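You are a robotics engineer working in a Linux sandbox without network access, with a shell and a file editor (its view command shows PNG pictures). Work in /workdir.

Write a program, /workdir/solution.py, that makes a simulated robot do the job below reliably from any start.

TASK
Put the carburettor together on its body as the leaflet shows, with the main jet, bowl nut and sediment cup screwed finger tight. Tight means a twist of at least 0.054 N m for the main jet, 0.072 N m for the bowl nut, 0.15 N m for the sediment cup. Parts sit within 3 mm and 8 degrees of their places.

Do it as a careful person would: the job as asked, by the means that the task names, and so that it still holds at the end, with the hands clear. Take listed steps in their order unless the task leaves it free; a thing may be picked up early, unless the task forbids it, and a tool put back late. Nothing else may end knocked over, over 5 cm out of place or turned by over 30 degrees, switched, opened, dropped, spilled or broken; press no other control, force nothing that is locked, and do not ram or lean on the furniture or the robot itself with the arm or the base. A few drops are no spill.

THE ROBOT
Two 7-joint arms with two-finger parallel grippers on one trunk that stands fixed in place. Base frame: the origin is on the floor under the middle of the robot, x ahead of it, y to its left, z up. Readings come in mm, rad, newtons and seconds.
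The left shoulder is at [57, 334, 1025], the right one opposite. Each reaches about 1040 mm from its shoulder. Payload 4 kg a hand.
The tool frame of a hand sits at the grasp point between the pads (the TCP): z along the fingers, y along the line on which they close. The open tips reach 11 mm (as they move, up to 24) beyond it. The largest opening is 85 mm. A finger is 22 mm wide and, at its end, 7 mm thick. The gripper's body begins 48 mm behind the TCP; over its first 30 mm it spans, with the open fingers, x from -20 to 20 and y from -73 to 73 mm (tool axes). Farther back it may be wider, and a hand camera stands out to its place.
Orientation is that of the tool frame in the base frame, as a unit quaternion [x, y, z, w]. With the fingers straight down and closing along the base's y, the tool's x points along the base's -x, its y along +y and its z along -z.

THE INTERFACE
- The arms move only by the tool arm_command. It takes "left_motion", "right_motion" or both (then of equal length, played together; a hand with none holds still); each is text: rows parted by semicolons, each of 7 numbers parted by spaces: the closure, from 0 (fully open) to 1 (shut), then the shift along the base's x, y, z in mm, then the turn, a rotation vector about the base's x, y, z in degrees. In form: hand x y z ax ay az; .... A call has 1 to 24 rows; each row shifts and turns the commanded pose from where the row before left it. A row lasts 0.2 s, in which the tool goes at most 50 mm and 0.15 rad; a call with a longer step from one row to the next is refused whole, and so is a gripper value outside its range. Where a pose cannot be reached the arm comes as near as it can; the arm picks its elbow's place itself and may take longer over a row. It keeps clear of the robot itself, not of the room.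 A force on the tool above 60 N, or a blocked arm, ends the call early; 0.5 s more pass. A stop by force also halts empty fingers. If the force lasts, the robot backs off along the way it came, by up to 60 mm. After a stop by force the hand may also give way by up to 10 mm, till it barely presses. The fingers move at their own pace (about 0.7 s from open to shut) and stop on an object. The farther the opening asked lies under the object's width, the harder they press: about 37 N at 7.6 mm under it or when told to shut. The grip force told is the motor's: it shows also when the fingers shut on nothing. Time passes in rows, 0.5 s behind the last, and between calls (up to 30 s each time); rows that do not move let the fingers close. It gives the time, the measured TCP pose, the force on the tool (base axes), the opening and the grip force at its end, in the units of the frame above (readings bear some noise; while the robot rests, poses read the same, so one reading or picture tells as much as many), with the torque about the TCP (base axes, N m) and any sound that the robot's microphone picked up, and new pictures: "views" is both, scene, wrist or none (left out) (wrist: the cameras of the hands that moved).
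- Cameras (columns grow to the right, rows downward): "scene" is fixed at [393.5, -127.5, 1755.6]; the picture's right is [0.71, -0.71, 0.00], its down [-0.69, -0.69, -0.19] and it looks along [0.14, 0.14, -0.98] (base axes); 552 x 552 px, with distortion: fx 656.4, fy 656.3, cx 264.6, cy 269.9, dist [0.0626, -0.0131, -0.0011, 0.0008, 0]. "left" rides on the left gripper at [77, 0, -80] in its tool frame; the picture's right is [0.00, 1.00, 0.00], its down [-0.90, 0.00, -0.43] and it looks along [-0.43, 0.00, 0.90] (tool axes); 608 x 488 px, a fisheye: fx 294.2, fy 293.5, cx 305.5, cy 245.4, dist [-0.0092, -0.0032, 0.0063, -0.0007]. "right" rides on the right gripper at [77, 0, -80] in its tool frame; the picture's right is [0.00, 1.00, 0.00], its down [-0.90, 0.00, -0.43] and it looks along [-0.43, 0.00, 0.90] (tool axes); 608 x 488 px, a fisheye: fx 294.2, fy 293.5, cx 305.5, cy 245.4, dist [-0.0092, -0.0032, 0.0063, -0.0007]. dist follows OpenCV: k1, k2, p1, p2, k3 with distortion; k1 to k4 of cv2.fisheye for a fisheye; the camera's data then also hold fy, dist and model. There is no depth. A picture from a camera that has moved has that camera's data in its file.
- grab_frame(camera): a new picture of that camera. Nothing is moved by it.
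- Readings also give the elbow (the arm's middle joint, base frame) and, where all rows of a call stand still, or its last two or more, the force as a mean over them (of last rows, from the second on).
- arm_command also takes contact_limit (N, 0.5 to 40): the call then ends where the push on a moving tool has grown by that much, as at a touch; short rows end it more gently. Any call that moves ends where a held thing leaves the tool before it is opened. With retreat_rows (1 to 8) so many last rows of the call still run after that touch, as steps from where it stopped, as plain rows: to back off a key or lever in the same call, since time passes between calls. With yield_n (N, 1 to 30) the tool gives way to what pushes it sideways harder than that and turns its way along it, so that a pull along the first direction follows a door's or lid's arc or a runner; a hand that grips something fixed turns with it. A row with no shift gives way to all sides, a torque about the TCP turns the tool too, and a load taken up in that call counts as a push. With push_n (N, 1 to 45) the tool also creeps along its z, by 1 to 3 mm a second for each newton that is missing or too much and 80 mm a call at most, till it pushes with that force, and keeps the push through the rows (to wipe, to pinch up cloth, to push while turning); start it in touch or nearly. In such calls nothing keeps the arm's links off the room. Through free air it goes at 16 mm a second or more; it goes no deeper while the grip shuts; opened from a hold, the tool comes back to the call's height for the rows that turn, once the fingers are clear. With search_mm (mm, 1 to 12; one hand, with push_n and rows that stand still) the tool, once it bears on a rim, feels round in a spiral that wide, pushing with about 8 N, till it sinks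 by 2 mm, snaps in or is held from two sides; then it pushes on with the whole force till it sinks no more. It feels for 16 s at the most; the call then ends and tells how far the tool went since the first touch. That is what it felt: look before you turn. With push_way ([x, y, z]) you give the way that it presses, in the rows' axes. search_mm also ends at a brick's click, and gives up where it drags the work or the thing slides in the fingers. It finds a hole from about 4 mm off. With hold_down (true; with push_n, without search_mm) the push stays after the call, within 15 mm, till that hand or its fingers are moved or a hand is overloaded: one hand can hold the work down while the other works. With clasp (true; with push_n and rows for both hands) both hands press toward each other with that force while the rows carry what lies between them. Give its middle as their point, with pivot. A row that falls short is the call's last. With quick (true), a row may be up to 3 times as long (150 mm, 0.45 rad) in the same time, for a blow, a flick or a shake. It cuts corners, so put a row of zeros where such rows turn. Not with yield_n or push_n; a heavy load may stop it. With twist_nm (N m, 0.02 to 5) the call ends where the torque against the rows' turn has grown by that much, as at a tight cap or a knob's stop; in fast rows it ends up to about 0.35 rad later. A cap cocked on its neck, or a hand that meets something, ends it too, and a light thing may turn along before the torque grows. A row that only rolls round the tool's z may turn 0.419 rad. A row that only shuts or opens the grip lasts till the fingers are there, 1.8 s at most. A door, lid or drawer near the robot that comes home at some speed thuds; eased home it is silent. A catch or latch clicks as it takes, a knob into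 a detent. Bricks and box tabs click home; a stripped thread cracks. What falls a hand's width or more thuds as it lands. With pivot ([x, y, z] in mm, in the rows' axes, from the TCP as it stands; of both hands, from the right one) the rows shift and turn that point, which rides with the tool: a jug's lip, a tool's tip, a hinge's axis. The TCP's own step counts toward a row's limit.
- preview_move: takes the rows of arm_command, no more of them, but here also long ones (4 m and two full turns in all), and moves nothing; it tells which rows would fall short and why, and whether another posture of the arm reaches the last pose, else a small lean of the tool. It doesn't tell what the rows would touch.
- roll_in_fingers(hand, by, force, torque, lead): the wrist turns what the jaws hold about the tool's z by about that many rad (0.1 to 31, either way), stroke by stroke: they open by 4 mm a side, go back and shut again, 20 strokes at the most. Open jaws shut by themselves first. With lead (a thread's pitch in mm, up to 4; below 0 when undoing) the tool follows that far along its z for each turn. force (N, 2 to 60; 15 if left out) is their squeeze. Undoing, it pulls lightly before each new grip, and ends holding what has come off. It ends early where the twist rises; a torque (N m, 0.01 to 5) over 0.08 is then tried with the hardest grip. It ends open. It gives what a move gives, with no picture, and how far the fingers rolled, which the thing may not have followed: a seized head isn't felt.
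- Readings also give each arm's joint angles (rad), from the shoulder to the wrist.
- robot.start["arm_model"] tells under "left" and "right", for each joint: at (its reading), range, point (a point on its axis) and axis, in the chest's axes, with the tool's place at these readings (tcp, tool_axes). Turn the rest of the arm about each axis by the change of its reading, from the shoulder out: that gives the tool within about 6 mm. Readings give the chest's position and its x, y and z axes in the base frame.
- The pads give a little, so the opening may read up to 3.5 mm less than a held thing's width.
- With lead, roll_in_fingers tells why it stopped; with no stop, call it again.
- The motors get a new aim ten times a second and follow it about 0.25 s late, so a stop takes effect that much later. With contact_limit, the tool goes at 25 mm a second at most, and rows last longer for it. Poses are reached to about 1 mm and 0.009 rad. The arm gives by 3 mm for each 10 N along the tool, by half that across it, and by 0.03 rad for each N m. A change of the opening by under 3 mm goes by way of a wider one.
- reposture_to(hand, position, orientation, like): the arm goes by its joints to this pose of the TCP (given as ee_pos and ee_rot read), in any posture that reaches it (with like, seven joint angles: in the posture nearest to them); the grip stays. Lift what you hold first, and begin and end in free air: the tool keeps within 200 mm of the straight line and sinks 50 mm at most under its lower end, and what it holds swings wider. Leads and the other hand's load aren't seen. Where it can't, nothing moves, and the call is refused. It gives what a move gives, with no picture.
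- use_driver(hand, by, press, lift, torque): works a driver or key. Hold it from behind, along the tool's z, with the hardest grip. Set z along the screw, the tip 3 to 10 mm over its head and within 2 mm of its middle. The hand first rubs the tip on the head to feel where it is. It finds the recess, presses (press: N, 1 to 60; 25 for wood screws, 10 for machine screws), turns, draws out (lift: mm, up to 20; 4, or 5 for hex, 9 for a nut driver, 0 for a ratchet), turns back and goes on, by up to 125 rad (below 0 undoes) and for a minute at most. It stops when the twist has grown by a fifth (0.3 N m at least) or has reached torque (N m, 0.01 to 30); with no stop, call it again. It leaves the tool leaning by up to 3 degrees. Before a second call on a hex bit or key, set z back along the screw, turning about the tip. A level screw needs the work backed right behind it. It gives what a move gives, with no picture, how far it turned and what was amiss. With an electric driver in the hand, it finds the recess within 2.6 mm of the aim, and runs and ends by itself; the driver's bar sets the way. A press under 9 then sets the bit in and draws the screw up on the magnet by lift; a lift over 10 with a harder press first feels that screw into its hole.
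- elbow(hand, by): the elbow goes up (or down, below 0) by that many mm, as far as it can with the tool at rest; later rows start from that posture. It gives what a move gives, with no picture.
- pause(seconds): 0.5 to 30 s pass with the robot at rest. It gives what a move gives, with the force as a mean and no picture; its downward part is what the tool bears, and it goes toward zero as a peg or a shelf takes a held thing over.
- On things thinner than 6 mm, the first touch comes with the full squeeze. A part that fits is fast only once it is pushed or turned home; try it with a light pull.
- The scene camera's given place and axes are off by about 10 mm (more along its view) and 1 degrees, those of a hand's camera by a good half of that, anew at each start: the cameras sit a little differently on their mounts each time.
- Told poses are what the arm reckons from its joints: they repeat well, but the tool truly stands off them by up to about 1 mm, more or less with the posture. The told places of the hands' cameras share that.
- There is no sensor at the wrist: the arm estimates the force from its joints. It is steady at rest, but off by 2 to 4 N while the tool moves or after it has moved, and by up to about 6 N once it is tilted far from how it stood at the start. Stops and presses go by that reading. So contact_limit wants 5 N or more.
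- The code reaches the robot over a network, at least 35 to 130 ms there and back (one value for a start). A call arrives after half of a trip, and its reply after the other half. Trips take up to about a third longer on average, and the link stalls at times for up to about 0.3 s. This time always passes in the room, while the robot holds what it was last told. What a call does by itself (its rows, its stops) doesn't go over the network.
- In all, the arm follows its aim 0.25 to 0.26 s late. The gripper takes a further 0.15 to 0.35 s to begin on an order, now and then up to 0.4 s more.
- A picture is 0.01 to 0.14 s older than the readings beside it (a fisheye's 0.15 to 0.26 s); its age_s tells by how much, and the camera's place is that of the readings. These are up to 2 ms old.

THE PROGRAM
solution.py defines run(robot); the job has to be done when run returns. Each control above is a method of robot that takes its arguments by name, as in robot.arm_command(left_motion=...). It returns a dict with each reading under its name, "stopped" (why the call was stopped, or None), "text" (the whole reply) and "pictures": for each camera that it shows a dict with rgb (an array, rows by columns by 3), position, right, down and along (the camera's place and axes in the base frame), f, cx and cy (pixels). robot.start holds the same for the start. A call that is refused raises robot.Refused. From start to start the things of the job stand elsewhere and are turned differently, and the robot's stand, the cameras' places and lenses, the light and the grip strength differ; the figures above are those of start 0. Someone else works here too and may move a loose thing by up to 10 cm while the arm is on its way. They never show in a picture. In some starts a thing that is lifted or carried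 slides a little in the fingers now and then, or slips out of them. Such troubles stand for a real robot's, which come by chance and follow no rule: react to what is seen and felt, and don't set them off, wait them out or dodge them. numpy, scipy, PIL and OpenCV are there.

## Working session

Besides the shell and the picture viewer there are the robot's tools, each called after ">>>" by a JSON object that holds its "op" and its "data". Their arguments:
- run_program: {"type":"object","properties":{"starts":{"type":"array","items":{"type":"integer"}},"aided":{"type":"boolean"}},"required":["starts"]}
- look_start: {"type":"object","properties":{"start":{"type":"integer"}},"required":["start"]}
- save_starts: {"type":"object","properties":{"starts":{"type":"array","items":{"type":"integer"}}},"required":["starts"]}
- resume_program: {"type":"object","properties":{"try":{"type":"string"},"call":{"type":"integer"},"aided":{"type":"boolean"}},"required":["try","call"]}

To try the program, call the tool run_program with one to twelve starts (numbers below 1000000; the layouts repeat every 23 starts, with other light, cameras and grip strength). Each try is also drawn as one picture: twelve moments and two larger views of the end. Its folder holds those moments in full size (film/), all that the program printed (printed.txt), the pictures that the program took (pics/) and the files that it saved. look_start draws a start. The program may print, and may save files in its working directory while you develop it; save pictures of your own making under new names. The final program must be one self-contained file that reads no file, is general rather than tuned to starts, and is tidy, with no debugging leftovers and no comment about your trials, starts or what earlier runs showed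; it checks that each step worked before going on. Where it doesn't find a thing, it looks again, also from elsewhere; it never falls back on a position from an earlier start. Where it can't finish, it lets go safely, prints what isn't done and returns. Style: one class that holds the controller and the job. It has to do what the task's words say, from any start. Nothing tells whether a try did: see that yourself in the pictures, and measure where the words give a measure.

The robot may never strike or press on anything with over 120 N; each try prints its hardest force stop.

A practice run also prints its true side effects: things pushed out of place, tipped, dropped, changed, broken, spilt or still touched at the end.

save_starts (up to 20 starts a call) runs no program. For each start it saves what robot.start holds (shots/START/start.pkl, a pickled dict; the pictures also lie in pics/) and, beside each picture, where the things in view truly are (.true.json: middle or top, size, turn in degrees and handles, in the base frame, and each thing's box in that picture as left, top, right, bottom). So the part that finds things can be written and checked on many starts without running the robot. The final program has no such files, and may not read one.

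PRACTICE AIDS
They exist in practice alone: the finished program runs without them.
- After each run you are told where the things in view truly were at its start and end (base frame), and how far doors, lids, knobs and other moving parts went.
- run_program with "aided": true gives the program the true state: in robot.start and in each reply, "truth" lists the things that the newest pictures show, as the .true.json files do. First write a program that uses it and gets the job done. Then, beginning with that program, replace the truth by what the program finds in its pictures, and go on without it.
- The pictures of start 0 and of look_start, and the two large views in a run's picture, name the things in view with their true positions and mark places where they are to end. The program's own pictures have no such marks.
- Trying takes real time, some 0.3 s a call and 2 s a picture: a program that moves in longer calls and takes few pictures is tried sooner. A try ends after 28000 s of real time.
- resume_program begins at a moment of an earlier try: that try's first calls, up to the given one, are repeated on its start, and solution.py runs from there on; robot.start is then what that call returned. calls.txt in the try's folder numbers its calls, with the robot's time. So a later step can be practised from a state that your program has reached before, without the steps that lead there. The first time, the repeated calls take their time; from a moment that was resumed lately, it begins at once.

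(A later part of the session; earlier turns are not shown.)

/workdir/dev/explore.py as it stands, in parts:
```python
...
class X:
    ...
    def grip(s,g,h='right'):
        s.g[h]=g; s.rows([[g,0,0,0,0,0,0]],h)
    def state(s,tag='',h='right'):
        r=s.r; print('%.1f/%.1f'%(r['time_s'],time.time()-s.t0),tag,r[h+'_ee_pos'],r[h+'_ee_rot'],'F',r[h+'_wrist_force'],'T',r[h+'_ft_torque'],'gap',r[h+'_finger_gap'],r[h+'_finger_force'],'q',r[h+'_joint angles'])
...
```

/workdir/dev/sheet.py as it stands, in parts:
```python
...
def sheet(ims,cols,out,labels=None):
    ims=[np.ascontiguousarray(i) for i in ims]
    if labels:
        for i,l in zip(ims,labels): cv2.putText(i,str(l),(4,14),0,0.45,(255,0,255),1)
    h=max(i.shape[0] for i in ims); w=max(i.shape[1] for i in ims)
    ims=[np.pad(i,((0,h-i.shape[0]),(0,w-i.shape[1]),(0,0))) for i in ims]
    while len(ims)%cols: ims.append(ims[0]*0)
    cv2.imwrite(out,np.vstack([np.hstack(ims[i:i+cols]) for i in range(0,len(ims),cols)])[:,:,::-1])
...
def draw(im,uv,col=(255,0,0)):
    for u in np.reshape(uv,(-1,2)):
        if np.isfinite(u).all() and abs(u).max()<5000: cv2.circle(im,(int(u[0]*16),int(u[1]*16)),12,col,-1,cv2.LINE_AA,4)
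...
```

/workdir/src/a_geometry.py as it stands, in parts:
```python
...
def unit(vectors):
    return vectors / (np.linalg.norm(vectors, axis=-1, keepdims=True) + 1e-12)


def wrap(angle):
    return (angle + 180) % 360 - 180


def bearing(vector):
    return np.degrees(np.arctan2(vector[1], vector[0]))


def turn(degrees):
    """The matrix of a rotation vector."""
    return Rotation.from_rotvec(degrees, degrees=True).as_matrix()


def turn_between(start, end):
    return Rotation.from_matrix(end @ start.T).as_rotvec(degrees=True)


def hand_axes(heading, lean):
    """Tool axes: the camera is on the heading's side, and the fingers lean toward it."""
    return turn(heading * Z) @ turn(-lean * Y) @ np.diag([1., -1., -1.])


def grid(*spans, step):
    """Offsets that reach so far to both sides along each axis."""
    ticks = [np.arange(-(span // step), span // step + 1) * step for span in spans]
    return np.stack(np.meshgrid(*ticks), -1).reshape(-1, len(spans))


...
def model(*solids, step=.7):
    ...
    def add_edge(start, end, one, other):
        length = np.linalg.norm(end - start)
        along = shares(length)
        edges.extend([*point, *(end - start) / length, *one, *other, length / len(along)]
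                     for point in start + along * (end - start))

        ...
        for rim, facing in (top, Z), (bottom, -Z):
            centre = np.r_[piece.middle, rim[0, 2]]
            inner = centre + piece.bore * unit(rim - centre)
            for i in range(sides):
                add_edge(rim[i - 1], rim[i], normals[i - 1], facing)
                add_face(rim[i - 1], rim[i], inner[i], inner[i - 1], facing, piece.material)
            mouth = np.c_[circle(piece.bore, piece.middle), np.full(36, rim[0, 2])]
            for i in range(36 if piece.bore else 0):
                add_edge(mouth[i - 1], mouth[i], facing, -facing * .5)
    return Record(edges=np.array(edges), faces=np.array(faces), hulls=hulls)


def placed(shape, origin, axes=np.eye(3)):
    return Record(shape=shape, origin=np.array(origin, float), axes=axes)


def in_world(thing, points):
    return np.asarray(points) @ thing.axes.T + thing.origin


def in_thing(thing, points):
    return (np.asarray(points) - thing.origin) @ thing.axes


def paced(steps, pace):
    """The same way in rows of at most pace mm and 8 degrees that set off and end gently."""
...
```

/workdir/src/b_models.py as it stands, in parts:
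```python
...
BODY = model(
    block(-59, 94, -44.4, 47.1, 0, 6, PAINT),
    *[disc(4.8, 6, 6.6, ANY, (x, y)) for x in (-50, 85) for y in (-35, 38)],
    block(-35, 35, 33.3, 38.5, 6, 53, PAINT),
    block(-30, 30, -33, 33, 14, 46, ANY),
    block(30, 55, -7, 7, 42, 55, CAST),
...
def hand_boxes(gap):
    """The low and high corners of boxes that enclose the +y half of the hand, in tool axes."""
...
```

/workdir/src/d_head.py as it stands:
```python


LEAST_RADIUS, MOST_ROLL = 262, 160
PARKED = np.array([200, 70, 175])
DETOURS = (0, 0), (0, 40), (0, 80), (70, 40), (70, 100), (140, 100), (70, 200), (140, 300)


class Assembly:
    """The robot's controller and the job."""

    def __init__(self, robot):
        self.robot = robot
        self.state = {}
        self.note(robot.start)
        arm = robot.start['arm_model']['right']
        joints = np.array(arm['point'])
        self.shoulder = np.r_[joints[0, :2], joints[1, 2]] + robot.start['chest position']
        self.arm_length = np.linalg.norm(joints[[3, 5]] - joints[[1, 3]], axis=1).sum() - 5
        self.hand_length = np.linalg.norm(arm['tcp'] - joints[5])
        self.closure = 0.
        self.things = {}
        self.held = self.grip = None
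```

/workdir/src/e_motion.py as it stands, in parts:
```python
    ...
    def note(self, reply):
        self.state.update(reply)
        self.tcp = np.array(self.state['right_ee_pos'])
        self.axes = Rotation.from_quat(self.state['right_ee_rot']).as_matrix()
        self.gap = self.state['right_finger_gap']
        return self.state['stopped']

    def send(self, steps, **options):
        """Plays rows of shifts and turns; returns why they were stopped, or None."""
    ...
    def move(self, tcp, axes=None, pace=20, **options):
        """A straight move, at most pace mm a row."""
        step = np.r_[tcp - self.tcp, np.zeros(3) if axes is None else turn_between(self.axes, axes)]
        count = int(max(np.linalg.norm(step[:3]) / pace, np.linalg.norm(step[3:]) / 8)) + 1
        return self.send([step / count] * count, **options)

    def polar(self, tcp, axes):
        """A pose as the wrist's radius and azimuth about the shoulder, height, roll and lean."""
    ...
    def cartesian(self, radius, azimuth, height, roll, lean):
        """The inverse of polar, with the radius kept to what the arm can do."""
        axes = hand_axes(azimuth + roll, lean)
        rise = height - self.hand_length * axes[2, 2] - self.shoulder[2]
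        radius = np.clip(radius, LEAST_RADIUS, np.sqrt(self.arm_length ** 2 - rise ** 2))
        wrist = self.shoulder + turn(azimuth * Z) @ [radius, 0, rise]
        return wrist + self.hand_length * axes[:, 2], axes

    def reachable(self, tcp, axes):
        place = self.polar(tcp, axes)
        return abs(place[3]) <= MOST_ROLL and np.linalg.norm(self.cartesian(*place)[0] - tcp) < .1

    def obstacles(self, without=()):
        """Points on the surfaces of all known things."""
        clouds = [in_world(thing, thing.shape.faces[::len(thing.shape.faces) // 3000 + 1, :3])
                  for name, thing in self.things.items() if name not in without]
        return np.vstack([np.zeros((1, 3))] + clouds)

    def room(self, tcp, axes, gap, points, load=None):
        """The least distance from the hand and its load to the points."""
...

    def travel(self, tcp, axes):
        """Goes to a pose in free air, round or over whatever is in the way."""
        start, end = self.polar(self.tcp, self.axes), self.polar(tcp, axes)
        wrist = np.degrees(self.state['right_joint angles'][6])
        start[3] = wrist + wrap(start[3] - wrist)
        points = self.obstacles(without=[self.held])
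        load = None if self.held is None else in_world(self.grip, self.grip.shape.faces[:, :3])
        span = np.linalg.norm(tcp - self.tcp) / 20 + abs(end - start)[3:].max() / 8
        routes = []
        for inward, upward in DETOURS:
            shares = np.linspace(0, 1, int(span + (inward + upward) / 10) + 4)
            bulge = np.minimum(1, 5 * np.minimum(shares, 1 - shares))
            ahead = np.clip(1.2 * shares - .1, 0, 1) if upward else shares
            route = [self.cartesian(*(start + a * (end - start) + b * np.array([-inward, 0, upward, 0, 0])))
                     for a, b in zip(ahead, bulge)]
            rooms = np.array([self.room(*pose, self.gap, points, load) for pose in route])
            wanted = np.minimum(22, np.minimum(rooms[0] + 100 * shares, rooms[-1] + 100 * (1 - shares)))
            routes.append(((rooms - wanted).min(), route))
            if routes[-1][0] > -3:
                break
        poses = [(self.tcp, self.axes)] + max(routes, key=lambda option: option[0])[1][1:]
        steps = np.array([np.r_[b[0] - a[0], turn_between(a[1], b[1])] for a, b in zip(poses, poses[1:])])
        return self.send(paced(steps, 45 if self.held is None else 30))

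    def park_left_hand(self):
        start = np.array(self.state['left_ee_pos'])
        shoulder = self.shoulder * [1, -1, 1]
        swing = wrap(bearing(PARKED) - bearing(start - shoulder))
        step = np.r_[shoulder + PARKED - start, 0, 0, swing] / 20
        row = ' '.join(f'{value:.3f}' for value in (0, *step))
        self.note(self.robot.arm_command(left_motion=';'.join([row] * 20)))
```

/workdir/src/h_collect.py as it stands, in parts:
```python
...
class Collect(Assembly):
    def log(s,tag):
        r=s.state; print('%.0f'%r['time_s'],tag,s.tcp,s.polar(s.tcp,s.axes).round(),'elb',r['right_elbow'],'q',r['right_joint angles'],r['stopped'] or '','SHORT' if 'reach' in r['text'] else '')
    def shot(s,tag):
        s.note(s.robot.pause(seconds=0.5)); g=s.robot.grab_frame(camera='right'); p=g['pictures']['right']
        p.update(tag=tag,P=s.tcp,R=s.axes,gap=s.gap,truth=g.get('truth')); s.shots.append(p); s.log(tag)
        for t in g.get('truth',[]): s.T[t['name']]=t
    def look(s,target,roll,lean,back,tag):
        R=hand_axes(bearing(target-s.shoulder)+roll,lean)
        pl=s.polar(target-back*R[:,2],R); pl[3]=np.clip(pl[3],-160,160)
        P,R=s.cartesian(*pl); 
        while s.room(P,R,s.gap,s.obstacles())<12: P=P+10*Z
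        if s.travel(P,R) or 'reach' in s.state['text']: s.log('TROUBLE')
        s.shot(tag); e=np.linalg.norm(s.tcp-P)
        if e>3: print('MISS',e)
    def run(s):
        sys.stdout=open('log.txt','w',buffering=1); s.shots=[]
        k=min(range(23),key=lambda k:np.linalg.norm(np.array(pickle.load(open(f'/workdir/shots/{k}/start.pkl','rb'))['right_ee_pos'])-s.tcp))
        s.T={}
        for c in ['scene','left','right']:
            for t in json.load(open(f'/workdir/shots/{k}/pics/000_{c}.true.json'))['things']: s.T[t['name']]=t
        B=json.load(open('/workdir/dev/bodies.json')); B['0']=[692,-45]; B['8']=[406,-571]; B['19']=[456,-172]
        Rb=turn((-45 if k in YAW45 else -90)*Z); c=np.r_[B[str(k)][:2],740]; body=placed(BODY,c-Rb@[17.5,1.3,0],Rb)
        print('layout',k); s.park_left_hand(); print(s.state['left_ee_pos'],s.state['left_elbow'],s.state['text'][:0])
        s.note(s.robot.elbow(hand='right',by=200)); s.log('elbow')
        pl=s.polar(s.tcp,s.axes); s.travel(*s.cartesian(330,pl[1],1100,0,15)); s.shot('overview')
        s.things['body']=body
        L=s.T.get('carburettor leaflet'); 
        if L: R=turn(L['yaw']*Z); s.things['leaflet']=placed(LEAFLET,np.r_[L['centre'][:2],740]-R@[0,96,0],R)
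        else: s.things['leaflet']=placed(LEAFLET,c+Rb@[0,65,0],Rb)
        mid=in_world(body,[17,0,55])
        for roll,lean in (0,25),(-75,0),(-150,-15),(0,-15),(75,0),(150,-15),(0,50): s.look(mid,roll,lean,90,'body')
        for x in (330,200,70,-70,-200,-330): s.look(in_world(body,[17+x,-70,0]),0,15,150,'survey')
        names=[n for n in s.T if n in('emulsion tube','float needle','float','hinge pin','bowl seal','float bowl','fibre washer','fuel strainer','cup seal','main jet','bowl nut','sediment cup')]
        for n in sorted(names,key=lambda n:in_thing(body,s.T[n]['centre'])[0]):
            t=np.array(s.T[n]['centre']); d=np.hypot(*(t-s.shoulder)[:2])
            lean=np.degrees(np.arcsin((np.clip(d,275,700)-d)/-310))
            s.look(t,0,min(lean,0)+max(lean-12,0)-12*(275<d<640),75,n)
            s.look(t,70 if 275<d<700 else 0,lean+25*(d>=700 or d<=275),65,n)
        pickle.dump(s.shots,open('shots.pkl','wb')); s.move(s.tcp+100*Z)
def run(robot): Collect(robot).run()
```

View /workdir/v/a.png

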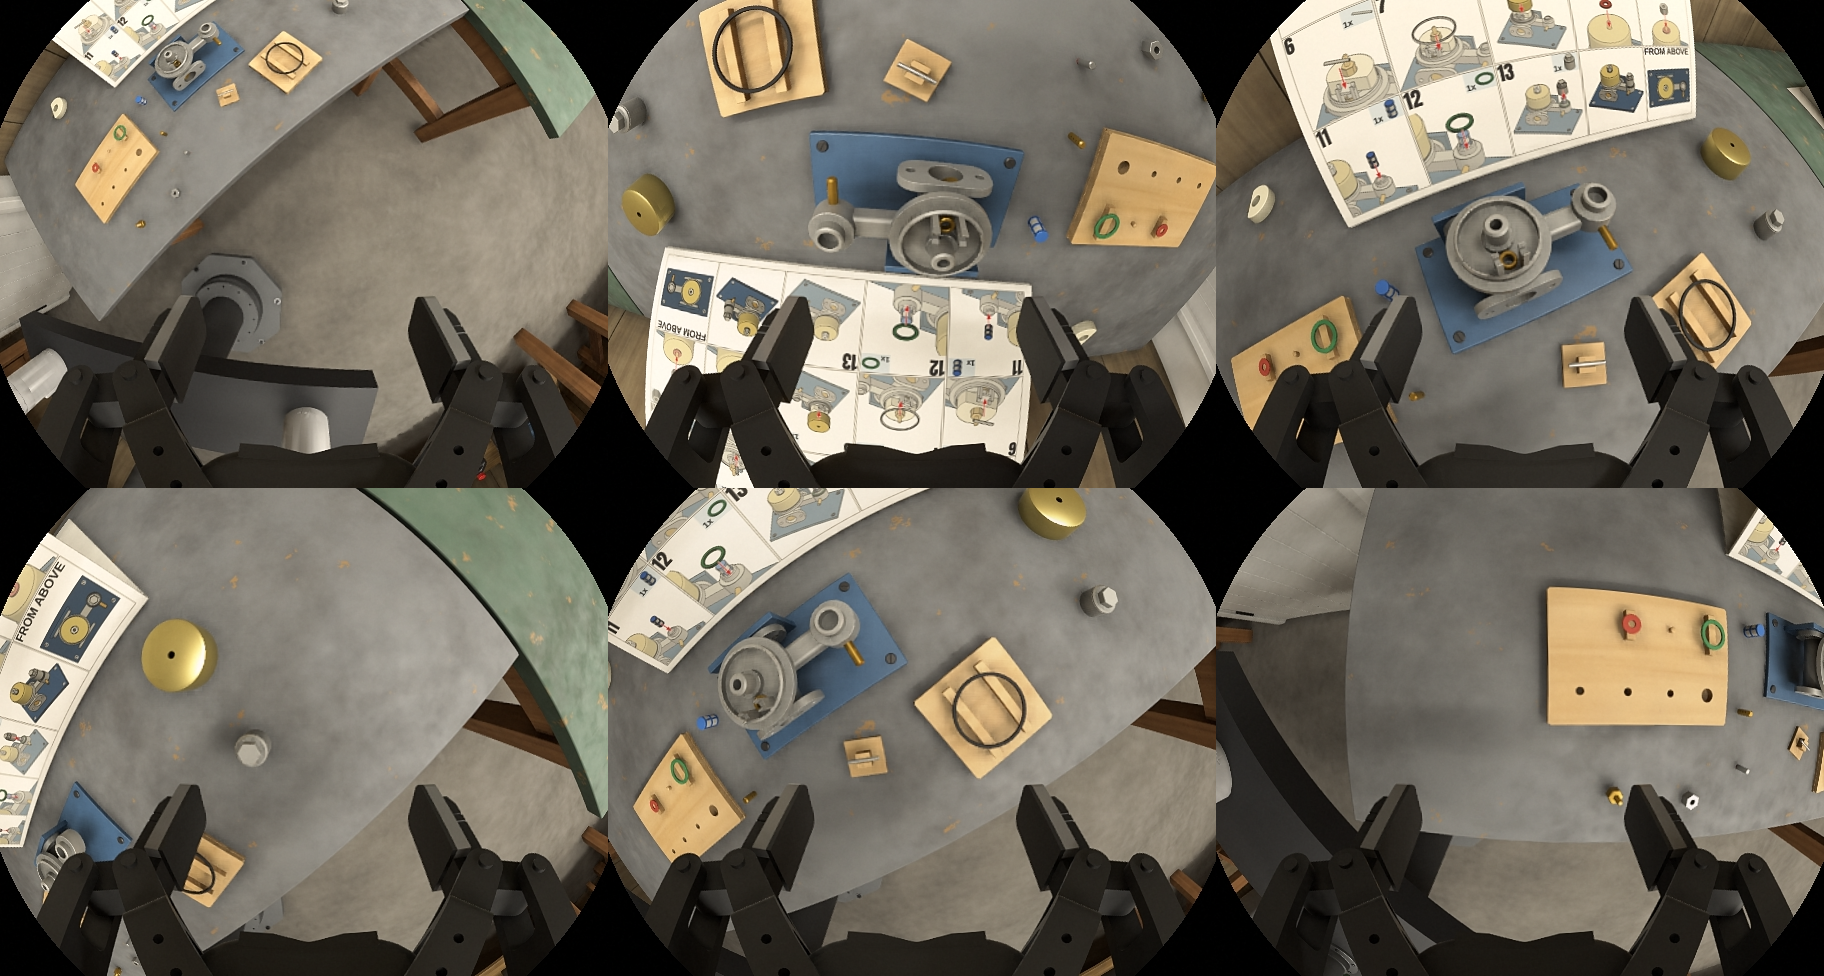

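```bash
cd /workdir/src; python - <<'E'
s=open('a_geometry.py').read()
s=s.replace('''                add_edge(mouth[i - 1], mouth[i], facing, -facing * .5)''','''                add_edge(mouth[i - 1], mouth[i], facing, unit(centre - mouth[i]))''')
open('a_geometry.py','w').write(s)
E
cat > c_vision.py <<'E'


def new_view(picture, tcp, axes, gap):
    """A hand picture with its edge and colour maps, both relative to the table's grey."""
    rgb = cv2.GaussianBlur(picture['rgb'].astype(np.float32), (0, 0), .7) + 4
    pixels = rgb[20:330:4, 90:520:4].reshape(-1, 3)
    pixels = pixels[(pixels[:, 1] > 50) & (pixels[:, 1] < 210)]
    tints = np.log(pixels[:, [0, 2]] / pixels[:, 1:2])
    tint = np.zeros(2)
    for spread in .25, .15, .1, .06:
        distance = np.linalg.norm(tints - tint, axis=1)
        plain = distance <= max(spread, np.percentile(distance, 5))
        tint = np.median(tints[plain], axis=0)
    rgb /= np.median(pixels[plain], axis=0)
    across, down = (cv2.Sobel(rgb, -1, *order) / 8 for order in ((1, 0), (0, 1)))
    red, green, blue = np.log(rgb).transpose(2, 0, 1)
    low, high = hand_boxes(gap)
    boxes = [np.r_[side * np.eye(3), -side * np.eye(3)] for side in (np.ones(3), np.array([1, -1, 1]))]
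    hand = Record(hulls=[(planes, np.r_[b, -a] + .6) for planes in boxes for a, b in zip(low[:4], high[:4])])
    return Record(
        slopes=np.dstack([(a * b).mean(2) for a, b in ((across, across), (across, down), (down, down))]),
        colours=np.dstack([red - green, blue - green, green]),
        told=Rotation.from_matrix(np.transpose([picture[k] for k in ('right', 'down', 'along')])).as_matrix(),
        focal=np.array([picture['f'], picture['fy']]), centre=np.array([picture['cx'], picture['cy']]),
        distortion=np.r_[picture['dist'][::-1], 1], hand=placed(hand, tcp, axes))


def mounted(view, mount):
    """The view from a camera that sits at mount: its place from the TCP and its turn, in told axes."""
    return Record(**{**vars(view), 'eye': view.hand.origin + view.told @ mount[:3],
                     'facing': view.told @ turn(mount[3:])})


def project(view, points):
    local = (points - view.eye) @ view.facing
    aside = np.hypot(local[..., :1], local[..., 1:2]) + 1e-9
    angle = np.minimum(np.arctan2(aside, local[..., 2:]), 1.3)
    return local[..., :2] / aside * angle * np.polyval(view.distortion, angle ** 2) * view.focal + view.centre


def sample(image, pixels):
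    """The image's values at an array of pixels with two leading axes."""
    return cv2.remap(image, pixels.astype(np.float32), None, cv2.INTER_LINEAR, borderMode=cv2.BORDER_REPLICATE)


def in_sight(view, points, things):
    """Which points the picture shows, neither behind the hand nor behind one of the things."""
    pixels = project(view, points)
    free = (np.linalg.norm((pixels - view.centre) / view.focal, axis=1) < 1) & (abs(pixels[:, 1] - 244) < 238)
    for thing in [view.hand, *things]:
        start = in_thing(thing, points)
        way = in_thing(thing, view.eye) - start
        for normals, reaches in thing.shape.hulls:
            rate = way @ normals.T + 1e-9
            crossing = (reaches - .15 - start @ normals.T) / rate
            free &= (np.where(rate < 0, crossing, 0).max(1).clip(0) > np.where(rate > 0, crossing, 1).min(1))
    return free


def shown(thing, view, others, count):
    """Evenly spread samples of the edges and of the faces that the view shows of a thing."""
    eye = in_thing(thing, view.eye)
    edges, faces = thing.shape.edges, thing.shape.faces
    sight = unit(eye - edges[:, :3])
    one, other = (edges[:, 6:9] * sight).sum(1), (edges[:, 9:12] * sight).sum(1)
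    sharp = (edges[:, 6:9] * edges[:, 9:12]).sum(1) < .9
    drawn = (one * other < 0) | sharp & (one + other > 0)
    lengths = drawn * edges[:, 12] * np.linalg.norm(np.cross(sight, edges[:, 3:6]), axis=1)
    areas = faces[:, 7] * (faces[:, 3:6] * unit(eye - faces[:, :3])).sum(1).clip(0) * (faces[:, 6] != ANY)
    kept = []
    for samples, weights in (edges, lengths), (faces, areas):
        sums = np.cumsum(weights)
        samples = samples[np.searchsorted(sums, (np.arange(count) + .5) / count * sums[-1])]
        kept.append(samples[in_sight(view, in_world(thing, samples[:, :3]), [thing, *others])])
    return kept


def edge_normals(thing, view, edges):
    """Where edge samples lie in the picture, and the directions across them."""
    pixels = project(view, in_world(thing, edges[:, :3]))
    along = unit(project(view, in_world(thing, edges[:, :3] + .05 * edges[:, 3:6])) - pixels)
    return pixels, along[:, ::-1] * [1, -1]


def edge_slopes(view, pixels, normals):
    """The picture's slope across and along edges with these normals."""
    xx, xy, yy = np.moveaxis(sample(view.slopes, pixels), -1, 0)
    x, y = normals.T
    across = xx * x * x + 2 * xy * x * y + yy * y * y
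    return np.sqrt(across.clip(0)), np.sqrt((xx + yy - across).clip(0))


def colour_match(colours, materials):
    """From 1 for the colour of each material down to -1 for a quite different one."""
    middle, spread = COLOURS[materials, :3], COLOURS[materials, 3:]
    return 2 / (1 + (((colours - middle) / spread) ** 2).sum(-1) ** 2 / 40) - 1


def scores(thing, views, others=(), shifts=np.zeros((1, 3)), count=90):
    """How well the thing's edges and colours agree with the views, at each of the shifts."""
    total, weights = np.zeros((2, len(shifts))), 1e-9
    for view in views:
        edges, faces = shown(thing, view, others, count)
        if min(len(edges), len(faces)) < count / 8:
            continue
        pixels = project(view, in_world(thing, edges[:, :3]) + shifts[:, None])
        across, along = edge_slopes(view, pixels, edge_normals(thing, view, edges)[1])
        colours = sample(view.colours, project(view, in_world(thing, faces[:, :3]) + shifts[:, None]))
        weight = len(edges) / np.linalg.norm(view.eye - thing.origin) ** 2
        total[0] += weight * (across / (across + FAINT) - along / (along + FAINT)).mean(1)
        total[1] += weight * colour_match(colours, faces[:, 6].astype(int)).mean(1)
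        weights += weight
    return total / weights


def matches(thing, view, others, reach, count):
    """For the thing's edge samples, the edges in the picture within reach pixels."""
    edges = shown(thing, view, others, count)[0]
    if len(edges) < 5:
        return []
    pixels, normals = edge_normals(thing, view, edges)
    offsets = np.arange(-reach - .5, reach + .6, .5)
    across, along = edge_slopes(view, pixels + offsets[:, None, None] * normals, normals)
    before, here, after = across[:-3], across[1:-2], across[2:-1]
    merit = (across / (across + FAINT) - along / (along + FAINT))[1:-2] * (here > before) * (here >= after)
    best = (merit / (1 + (offsets[1:-2, None] / reach) ** 2)).argmax(0)
    column = np.arange(len(edges))
    left, top, right = (across[np.clip(best + k, 0, len(offsets) - 1), column] for k in (-1, 1, 3))
    offset = offsets[best + 1] + (.5 * (right - left) / (2 * top - left - right + 1e-9)).clip(-.5, .5)
    return [Record(view=view, points=edges[:, :3], normals=normals,
                   pixels=pixels + offset[:, None] * normals, weights=merit[best, column].clip(0))]


def shifted(thing, change):
    return placed(thing.shape, thing.origin + change[:3], turn(change[3:6]) @ thing.axes)


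def solve(residuals, weights, slack, spread, change=None):
    """The change of some values, each within about its slack, that best cancels the residuals."""
    change = np.zeros(len(slack)) if change is None else change
    free = np.diag(slack)[np.flatnonzero(slack)]
    scaled = np.linalg.lstsq(free.T, change, rcond=None)[0]
    for _ in range(4):
        misses = residuals(scaled @ free)
        rates = np.array([residuals(scaled @ free + 1e-4 * row) - misses for row in free]) * 1e4
        trust = weights / (1 + (misses / spread) ** 2)
        scaled -= np.linalg.solve((rates * trust) @ rates.T + np.eye(len(free)), rates @ (trust * misses) + scaled)
    return scaled @ free


def misses(thing, found, mount=None):
    """By how many pixels the thing's edges miss those that were found."""
    return np.concatenate([
        ((project(m.view if mount is None else mounted(m.view, mount), in_world(thing, m.points)) - m.pixels)
         * m.normals).sum(1) for m in found])


def refine(thing, views, others, slack, reaches=(4, 2.5, 1.5), count=250):
    """The thing shifted and turned, within the six slacks, so that its edges fit the views."""
    change = np.zeros(6)
    for reach in reaches:
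        found = [m for view in views for m in matches(shifted(thing, change), view, others, reach, count)]
        if found:
            change = solve(lambda x: misses(shifted(thing, x), found),
                           np.concatenate([m.weights for m in found]), slack, reach / 3, change)
    return shifted(thing, change)


def search(starts, views, others, shifts, count=90):
    """The best of the things at the best of the shifts, with its score."""
    options = []
    for thing in starts:
        edge, colour = scores(thing, views, others, shifts, count)
        merit = edge + COLOUR_WEIGHT * colour
        options.append((merit.max(), placed(thing.shape, thing.origin + shifts[merit.argmax()], thing.axes)))
    return max(options, key=lambda option: option[0])


def calibrate(body, views, mount):
    """The body's place and the camera's mount, from views of the body from all sides."""
    found = []
    for view in views:
        view = [mounted(view, mount)]
        own = search([body], view, (), grid(16, 16, 0, step=1.), 200)[1]
        own = refine(own, view, (), [5, 5, 10, 1, 1, 3], (5, 3, 2), 600)
        found += matches(own, view[0], (), 2, 600)
    slack = [20, 20, 20, 0, 0, 5, 6, 6, 6, 1, 1, 1]
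    change = None
    for spread in 10, 3, 1, .5, .5:
        change = solve(lambda x: misses(shifted(body, x), found, mount + x[6:]),
                       np.concatenate([m.weights for m in found]), slack, spread, change)
        if spread <= 1:
            found = [m for view in views
                     for m in matches(shifted(body, change), mounted(view, mount + change[6:]), (), 2, 1200)]
    return shifted(body, change), mount + change[6:]
E
cat >> b_models.py <<'E'


# For each material: log(red / green), log(blue / green) and log(green), then the spread of each.
COLOURS = np.tile([0., 0, 0, .1, .1, .5], (13, 1))
COLOURS[PAINT] = -.35, .3, -.25, .12, .12, .4
FAINT, COLOUR_WEIGHT = .025, .3
E
cd /workdir; cat > dev/lib.py <<'E'
import pickle,json,sys,time,glob,os
from sheet import sheet,draw
import base
for f in ('a_geometry','b_models','c_vision'): exec(compile(open(f'/workdir/src/{f}.py').read(),f,'exec'))
np.set_printoptions(precision=2,suppress=True,linewidth=170)
YAW45=(0,1,2,3,5,10,12,13,14,17,22)
def rough(k):
    B=json.load(open('/workdir/dev/bodies.json')); B['0']=[692,-45]; B['8']=[406,-571]; B['19']=[456,-172]
    Rb=turn((-45 if k in YAW45 else -90)*Z); return placed(BODY,np.r_[B[str(k)][:2],740]-Rb@[17.5,1.3,0],Rb)
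def load(run,sel=lambda p:True):
    S=[p for p in pickle.load(open(f'/workdir/runs/{run}/shots.pkl','rb')) if sel(p)]; V=[]
    for p in S:
        v=new_view(p,p['P'],p['R'],p['gap']); v.rgb=p['rgb']; v.tag=p['tag']; v.truth=p.get('truth'); V.append(v)
    return V,np.r_[(S[0]['position']-S[0]['P'])@V[0].told,0,0,0]
def overlay(v,things,centre,half,n=400,others=(),count=400):
    c=project(v,np.array(centre,float)); r=half*294/np.linalg.norm(v.eye-centre); k=n/(2*r)
    im=cv2.warpAffine(v.rgb,np.float32([[k,0,(r-c[0])*k],[0,k,(r-c[1])*k]]),(n,n),flags=cv2.INTER_CUBIC)
    for t in things:
        e=shown(t,v,others,count)[0]
        if len(e): draw(im,(project(v,in_world(t,e[:,:3]))-c+r)*k,(255,0,255))
    return im
E
cat > dev/t2.py <<'E'
from lib import *
for run,k,sel in (('004_start18',18,lambda p:p['tag'].startswith(('tilt','ring2'))),('027_start1',1,lambda p:p['tag']=='body'),('027_start8',8,lambda p:p['tag']=='body')):
    V,m=load(run,sel); t=time.time(); b,m2=calibrate(rough(k),V,m)
    print(run,len(V),'%.1fs'%(time.time()-t),b.origin,'%.2f'%bearing(b.axes[:,0]),'tool offs',V[0].hand.axes.T@V[0].told@(m2-m)[:3],m2[3:])
    for sub in (V[:4],V[3:]):
        b3,m3=calibrate(rough(k),sub,m); print('   ',b3.origin-b.origin,m3-m2)
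    print(np.array([scores(b,[mounted(v,m2)],count=300)[:,0] for v in V]).T)
    if k==1: sheet([overlay(mounted(v,m2),[b],in_world(b,[20,0,50]),75,600,count=1500) for v in V[:6]],3,'v/a.png')
E
python dev/t2.py
```

```text
004_start18 14 1.9s [ 505.01 -405.31  739.79] -90.71 tool offs [-3.2  -4.53  1.54] [ 0.07 -0.13  0.37]
    [ 0.09 -0.11 -0.92] [-0.52 -0.13  0.65  0.13  0.21 -0.33]
    [0.   0.06 0.07] [ 0.09  0.02 -0.04 -0.01 -0.03  0.04]
[[0.36 0.36 0.4  0.38 0.38 0.37 0.4  0.36 0.38 0.4  0.35 0.34 0.35 0.37]
 [0.74 0.62 0.52 0.55 0.7  0.86 0.66 0.77 0.69 0.41 0.71 0.72 0.82 0.78]]
027_start1 7 1.0s [714.41 -71.17 740.22] -45.18 tool offs [-3.23 -0.16  0.75] [-0.27 -0.05  0.08]
    [-0.13 -0.02 -0.17] [-0.18  0.12  0.31  0.03  0.06  0.04]
    [ 0.16  0.12 -0.06] [ 0.04 -0.17 -0.15 -0.    0.03 -0.09]
[[0.38 0.37 0.35 0.39 0.34 0.36 0.38]
 [0.73 0.78 0.87 0.77 0.62 0.75 0.83]]
027_start8 7 0.9s [ 405.48 -555.6   739.86] -89.90 tool offs [-2.11 -1.78  6.21] [-0.09  0.35 -0.53]
    [-0.09  0.    0.25] [ 0.04  0.53 -0.09  0.13 -0.01 -0.12]
    [ 0.11 -0.   -0.4 ] [ 0.15 -0.63  0.19 -0.13 -0.05  0.18]
[[0.36 0.34 0.32 0.32 0.32 0.33 0.  ]
 [0.69 0.79 0.84 0.59 0.62 0.65 0.  ]]
```

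View /workdir/v/a.png

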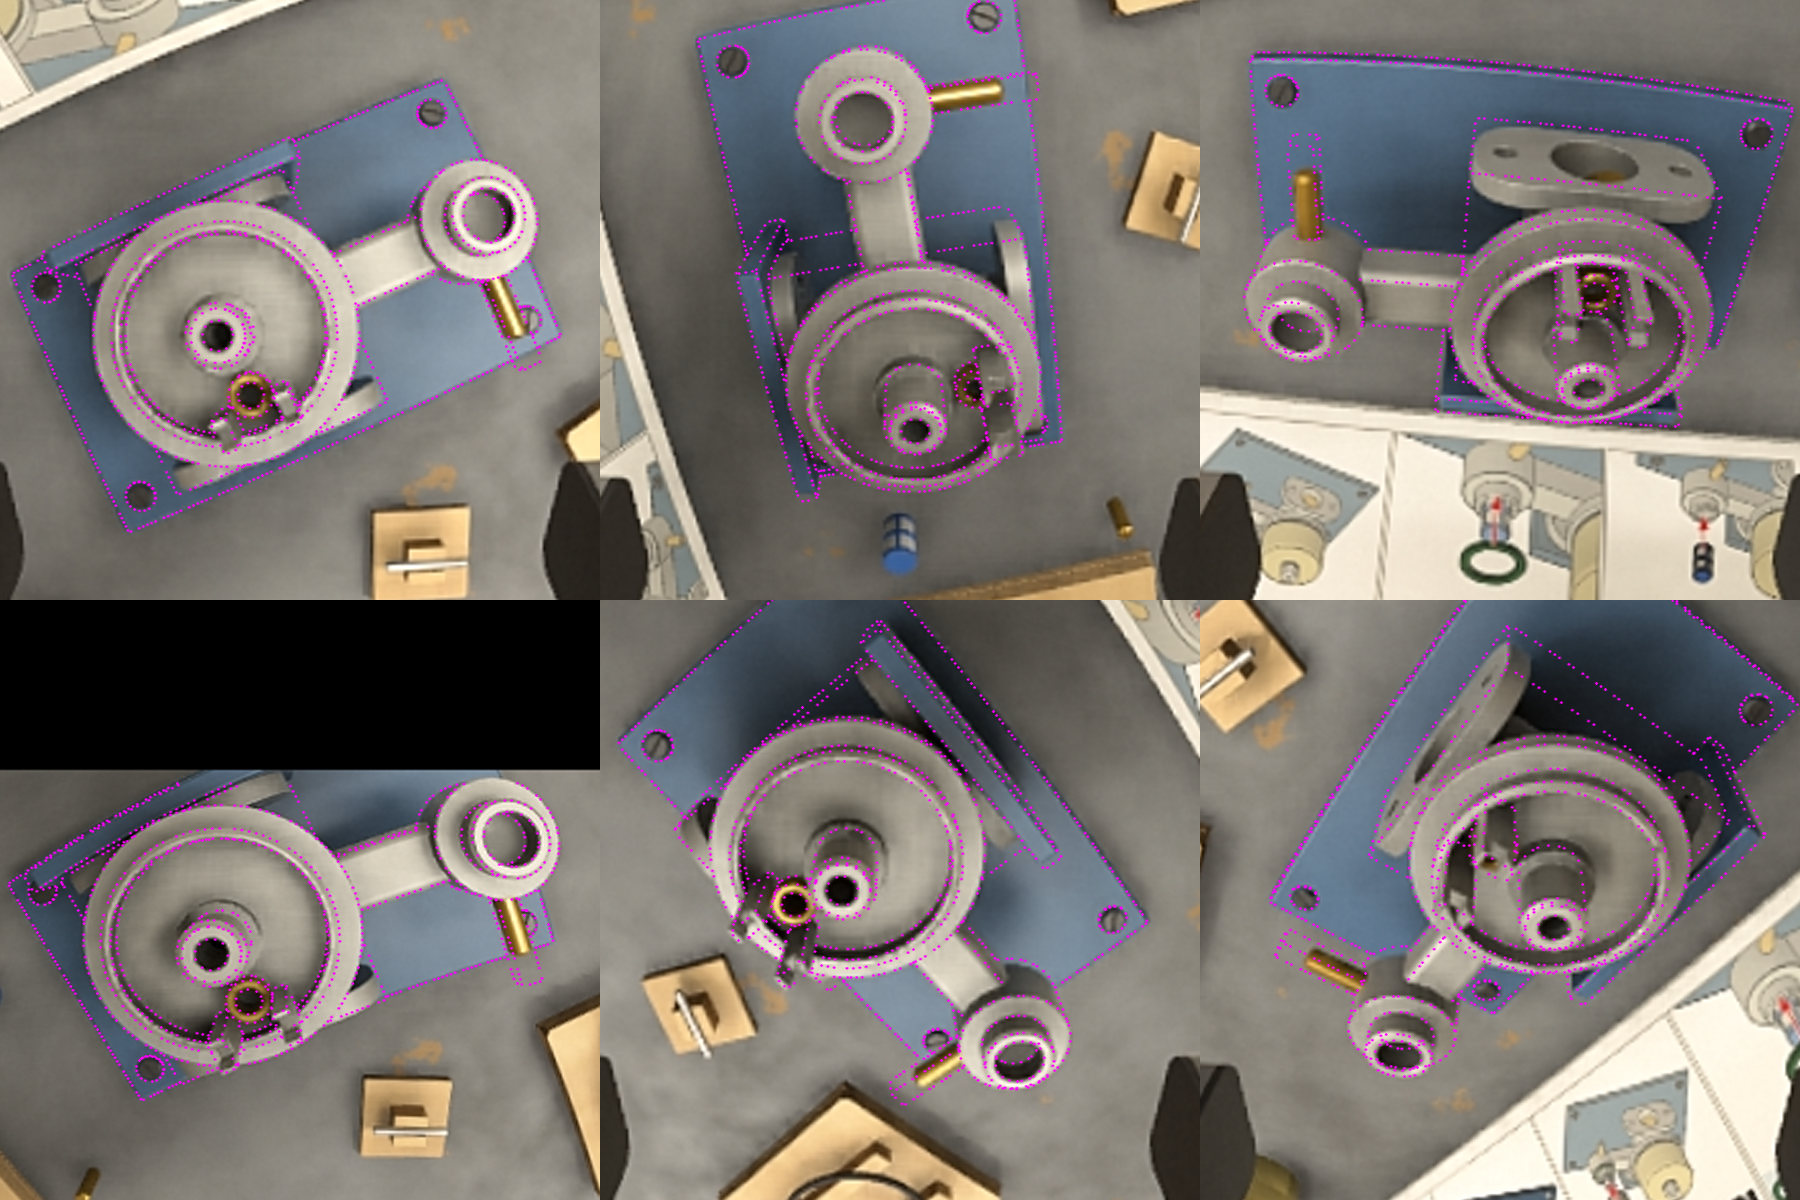

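```bash
cd /workdir/src; python - <<'E'
s=open('e_motion.py').read()
a=s.index('    def reachable('); b=s.index('    def obstacles(')
s=s[:a]+'''    def posture(self, tcp, axes):
        """The joint angles for a pose, with the elbow at its highest."""
        wrist = tcp - self.hand_length * axes[:, 2] - self.shoulder
        upper, fore, span = *self.links, np.linalg.norm(wrist)
        bend = np.arccos(np.clip((span ** 2 - upper ** 2 - fore ** 2) / (2 * upper * fore), -1, 1))
        pitch = np.arccos(wrist[2] / span) - np.arctan2(fore * np.sin(bend), upper + fore * np.cos(bend))
        azimuth = np.arctan2(wrist[1], wrist[0])
        forearm = Rotation.from_euler('ZY', [azimuth, pitch + bend]).as_matrix()
        swing, flex, roll = Rotation.from_matrix(forearm.T @ axes * [-1, -1, 1]).as_euler('ZYZ')
        return np.array([azimuth, pitch, 0, bend, -swing, flex, -roll])

    def reachable(self, tcp, axes, most_roll=MOST_ROLL):
        """Whether the arm can take the pose with its wrist neither straight nor at a stop."""
        place = self.polar(tcp, axes)
        swing, flex, roll = np.degrees(self.posture(tcp, axes)[4:])
        return (np.linalg.norm(self.cartesian(*place)[0] - tcp) < .1 and 11 < flex < 113
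                and abs(swing) < 110 and max(abs(roll), abs(place[3])) <= most_roll)

'''+s[b:]
a=s.index('    def travel('); b=s.index('    def park_left_hand(')
s=s[:a]+'''    def travel(self, tcp, axes):
        """Goes to a pose in free air, round or over whatever is in the way."""
        start, end = self.polar(self.tcp, self.axes), self.polar(tcp, axes)
        wrist = np.degrees(self.state['right_joint angles'][6])
        start[3] = wrist + wrap(start[3] - wrist)
        points = self.obstacles(without=[self.held])
        load = None if self.held is None else in_world(self.grip, self.grip.shape.faces[:, :3])
        span = np.linalg.norm(tcp - self.tcp) / 20 + abs(end - start)[3:].max() / 8
        routes = []
        for inward, upward, upright in DETOURS:
            shares = np.linspace(0, 1, int(span + (inward + upward) / 10) + 4)
            bulge = np.minimum(1, 5 * np.minimum(shares, 1 - shares))
            ahead = np.clip(1.2 * shares - .1, 0, 1) if upward else shares
            places = start + np.outer(ahead, end - start) + np.outer(bulge, [-inward, 0, upward, 0, 0])
            places[:, 4] -= upright * bulge * places[:, 4].clip(0)
            route = [self.cartesian(*place) for place in places]
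            rooms = np.array([self.room(*pose, self.gap, points, load) for pose in route])
            wanted = np.minimum(22, np.minimum(rooms[0] + 100 * shares, rooms[-1] + 100 * (1 - shares)))
            awkward = sum(not self.reachable(*pose, 180) for pose in route[1:-1])
            routes.append(((rooms - wanted).min() - 2 * min(awkward, 5), route))
            if routes[-1][0] > -2:
                break
        poses = [(self.tcp, self.axes)] + max(routes, key=lambda option: option[0])[1][1:]
        steps = np.array([np.r_[b[0] - a[0], turn_between(a[1], b[1])] for a, b in zip(poses, poses[1:])])
        stopped = self.send(paced(steps, 45 if self.held is None else 30))
        self.raise_elbow()
        return stopped

    def raise_elbow(self):
        highest = self.shoulder[2] + self.links[0] * np.cos(self.posture(self.tcp, self.axes)[1])
        droop = highest - self.state['right_elbow'][2]
        if droop > 30:
            self.note(self.robot.elbow(hand='right', by=droop - 5))

    def viewpoint(self, target, roll=0, lean=-10, back=75, aside=0):
        """The free pose nearest to the wished one whose fingers point at the target."""
        options = []
        for extra in 0, 25, 50, 100, 200:
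            for turned in range(-150, 151, 15):
                for leaned in range(-30, 61, 10):
                    axes = hand_axes(bearing(target - self.shoulder) + turned, leaned)
                    wished = target - axes @ [0, aside, back + extra]
                    cost = abs(turned - roll) / 3 + abs(leaned - lean) + extra
                    options.append((cost, wished, axes))
        points = self.obstacles()
        best = np.inf, None
        for cost, wished, axes in sorted(options, key=lambda option: option[0]):
            if cost >= best[0]:
                break
            pose = self.cartesian(*self.polar(wished, axes))
            cost += 1.5 * np.linalg.norm(pose[0] - wished)
            if (cost < best[0] and pose[0][2] > self.table + 55 and self.reachable(*pose)
                    and self.room(*pose, self.gap, points) > 14):
                best = cost, pose
        return best[1]

'''+s[b:]
s=s.replace("np.sqrt(self.arm_length ** 2 - rise ** 2))","np.sqrt((self.links.sum() - 4) ** 2 - rise ** 2))")
open('e_motion.py','w').write(s)
s=open('d_head.py').read()
s=s.replace("self.arm_length = np.linalg.norm(joints[[3, 5]] - joints[[1, 3]], axis=1).sum() - 5","self.links = np.linalg.norm(joints[[3, 5]] - joints[[1, 3]], axis=1)")
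s=s.replace("DETOURS = (0, 0), (0, 40), (0, 80), (70, 40), (70, 100), (140, 100), (70, 200), (140, 300)",'''# Ways from pose to pose: so far drawn in, so far raised, and whether the hand is set upright.
DETOURS = [(inward, upward, upright) for inward, upward in (
    (0, 0), (0, 40), (0, 80), (70, 40), (70, 100), (140, 100), (70, 200), (140, 300)) for upright in (0, 1)]''')
s=s.replace("        self.closure = 0.\n","        self.closure = 0.\n        self.table = 740.\n")
open('d_head.py','w').write(s)
s=open('h_collect.py').read()
a=s.index('    def look('); b=s.index('    def run(s)')
s=s[:a]+'''    def look(s,target,roll,lean,back,tag,aside=0):
        P,R=s.viewpoint(target,roll,lean,back,aside)
        if s.travel(P,R) or 'reach' in s.state['text']: s.log('TROUBLE'); print(s.state['text'][:0])
        s.shot(tag); e=np.linalg.norm(s.tcp-P)
        if e>3: print('MISS',e)
'''+s[b:]
a=s.index("        s.note(s.robot.elbow"); b=s.index("        s.things['body']")
s=s[:a]+'''        s.shot('start'); s.move(np.r_[s.tcp[:2],max(1060,s.tcp[2])])
        pl=s.polar(c,hand_axes(0,0)); s.travel(*s.cartesian(pl[0]-110,pl[1],1060,0,10)); s.shot('overview')
'''+s[b:]
a=s.index("        for roll,lean in (0,25)"); b=s.index("        names=")
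s=s[:a]+'''        for roll,lean,aside in (0,10,0),(-75,30,45),(-150,-10,-20),(0,-20,-55),(75,30,-45),(150,-10,20): s.look(mid,roll,lean,85,'body',aside)
        for x in (320,190,0,-190,-320): s.look(in_world(body,[17+x,-60-40*(x==0),0]),0,10,150,'survey')
'''+s[b:]
a=s.index("            t=np.array(s.T[n]"); b=s.index("        pickle.dump")
s=s[:a]+'''            t=np.array(s.T[n]['centre'],float)
            s.look(t,0,-10,75,n); s.look(t,np.random.choice([-90,-45,45,90]),0,55,n)
'''+s[b:]
open('h_collect.py','w').write(s)
E
cat a_geometry.py b_models.py d_head.py e_motion.py h_collect.py > ../solution.py; cd ..; python - <<'E'
import solution as S,pickle,numpy as np
class R: start=pickle.load(open('/workdir/shots/1/start.pkl','rb'))
a=S.Assembly(R)
print(a.posture(np.array([711.5,-99.6,881.5]),S.hand_axes(16-145,-15)).round(2),'vs [0.393, 0.899, 0.283, 1.038, -0.44, 1.047, -2.309]')
print(a.posture(np.array([724.8,-82.6,885.2]),S.hand_axes(95,0)).round(2),'vs [0.333, 1.223, -0.168, 0.272, 0.155, 1.646, 1.288]')
import time; t=time.time(); p=a.viewpoint(np.array([929.,-261,755])); print(a.polar(*p),p[0],time.time()-t)
p=a.viewpoint(np.array([215.,-330,755])); print(a.polar(*p),p[0],time.time()-t)
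E
```

```text
[ 0.27  0.9   0.    1.02 -0.18  1.01 -2.45] vs [0.393, 0.899, 0.283, 1.038, -0.44, 1.047, -2.309]
[ 0.36  1.23  0.    0.26 -0.    1.66  1.3 ] vs [0.333, 1.223, -0.168, 0.272, 0.155, 1.646, 1.288]
[679.37725288   4.53382001 819.95190528   0.          30.        ] [ 891.6173432  -263.96428249  819.95190528] 0.028491497039794922
[ 2.86406916e+02 -3.69888777e-02  8.25476947e+02  0.00000000e+00
 -2.00000000e+01] [ 240.6515054  -330.01656004  825.47694656] 0.052292823791503906
```

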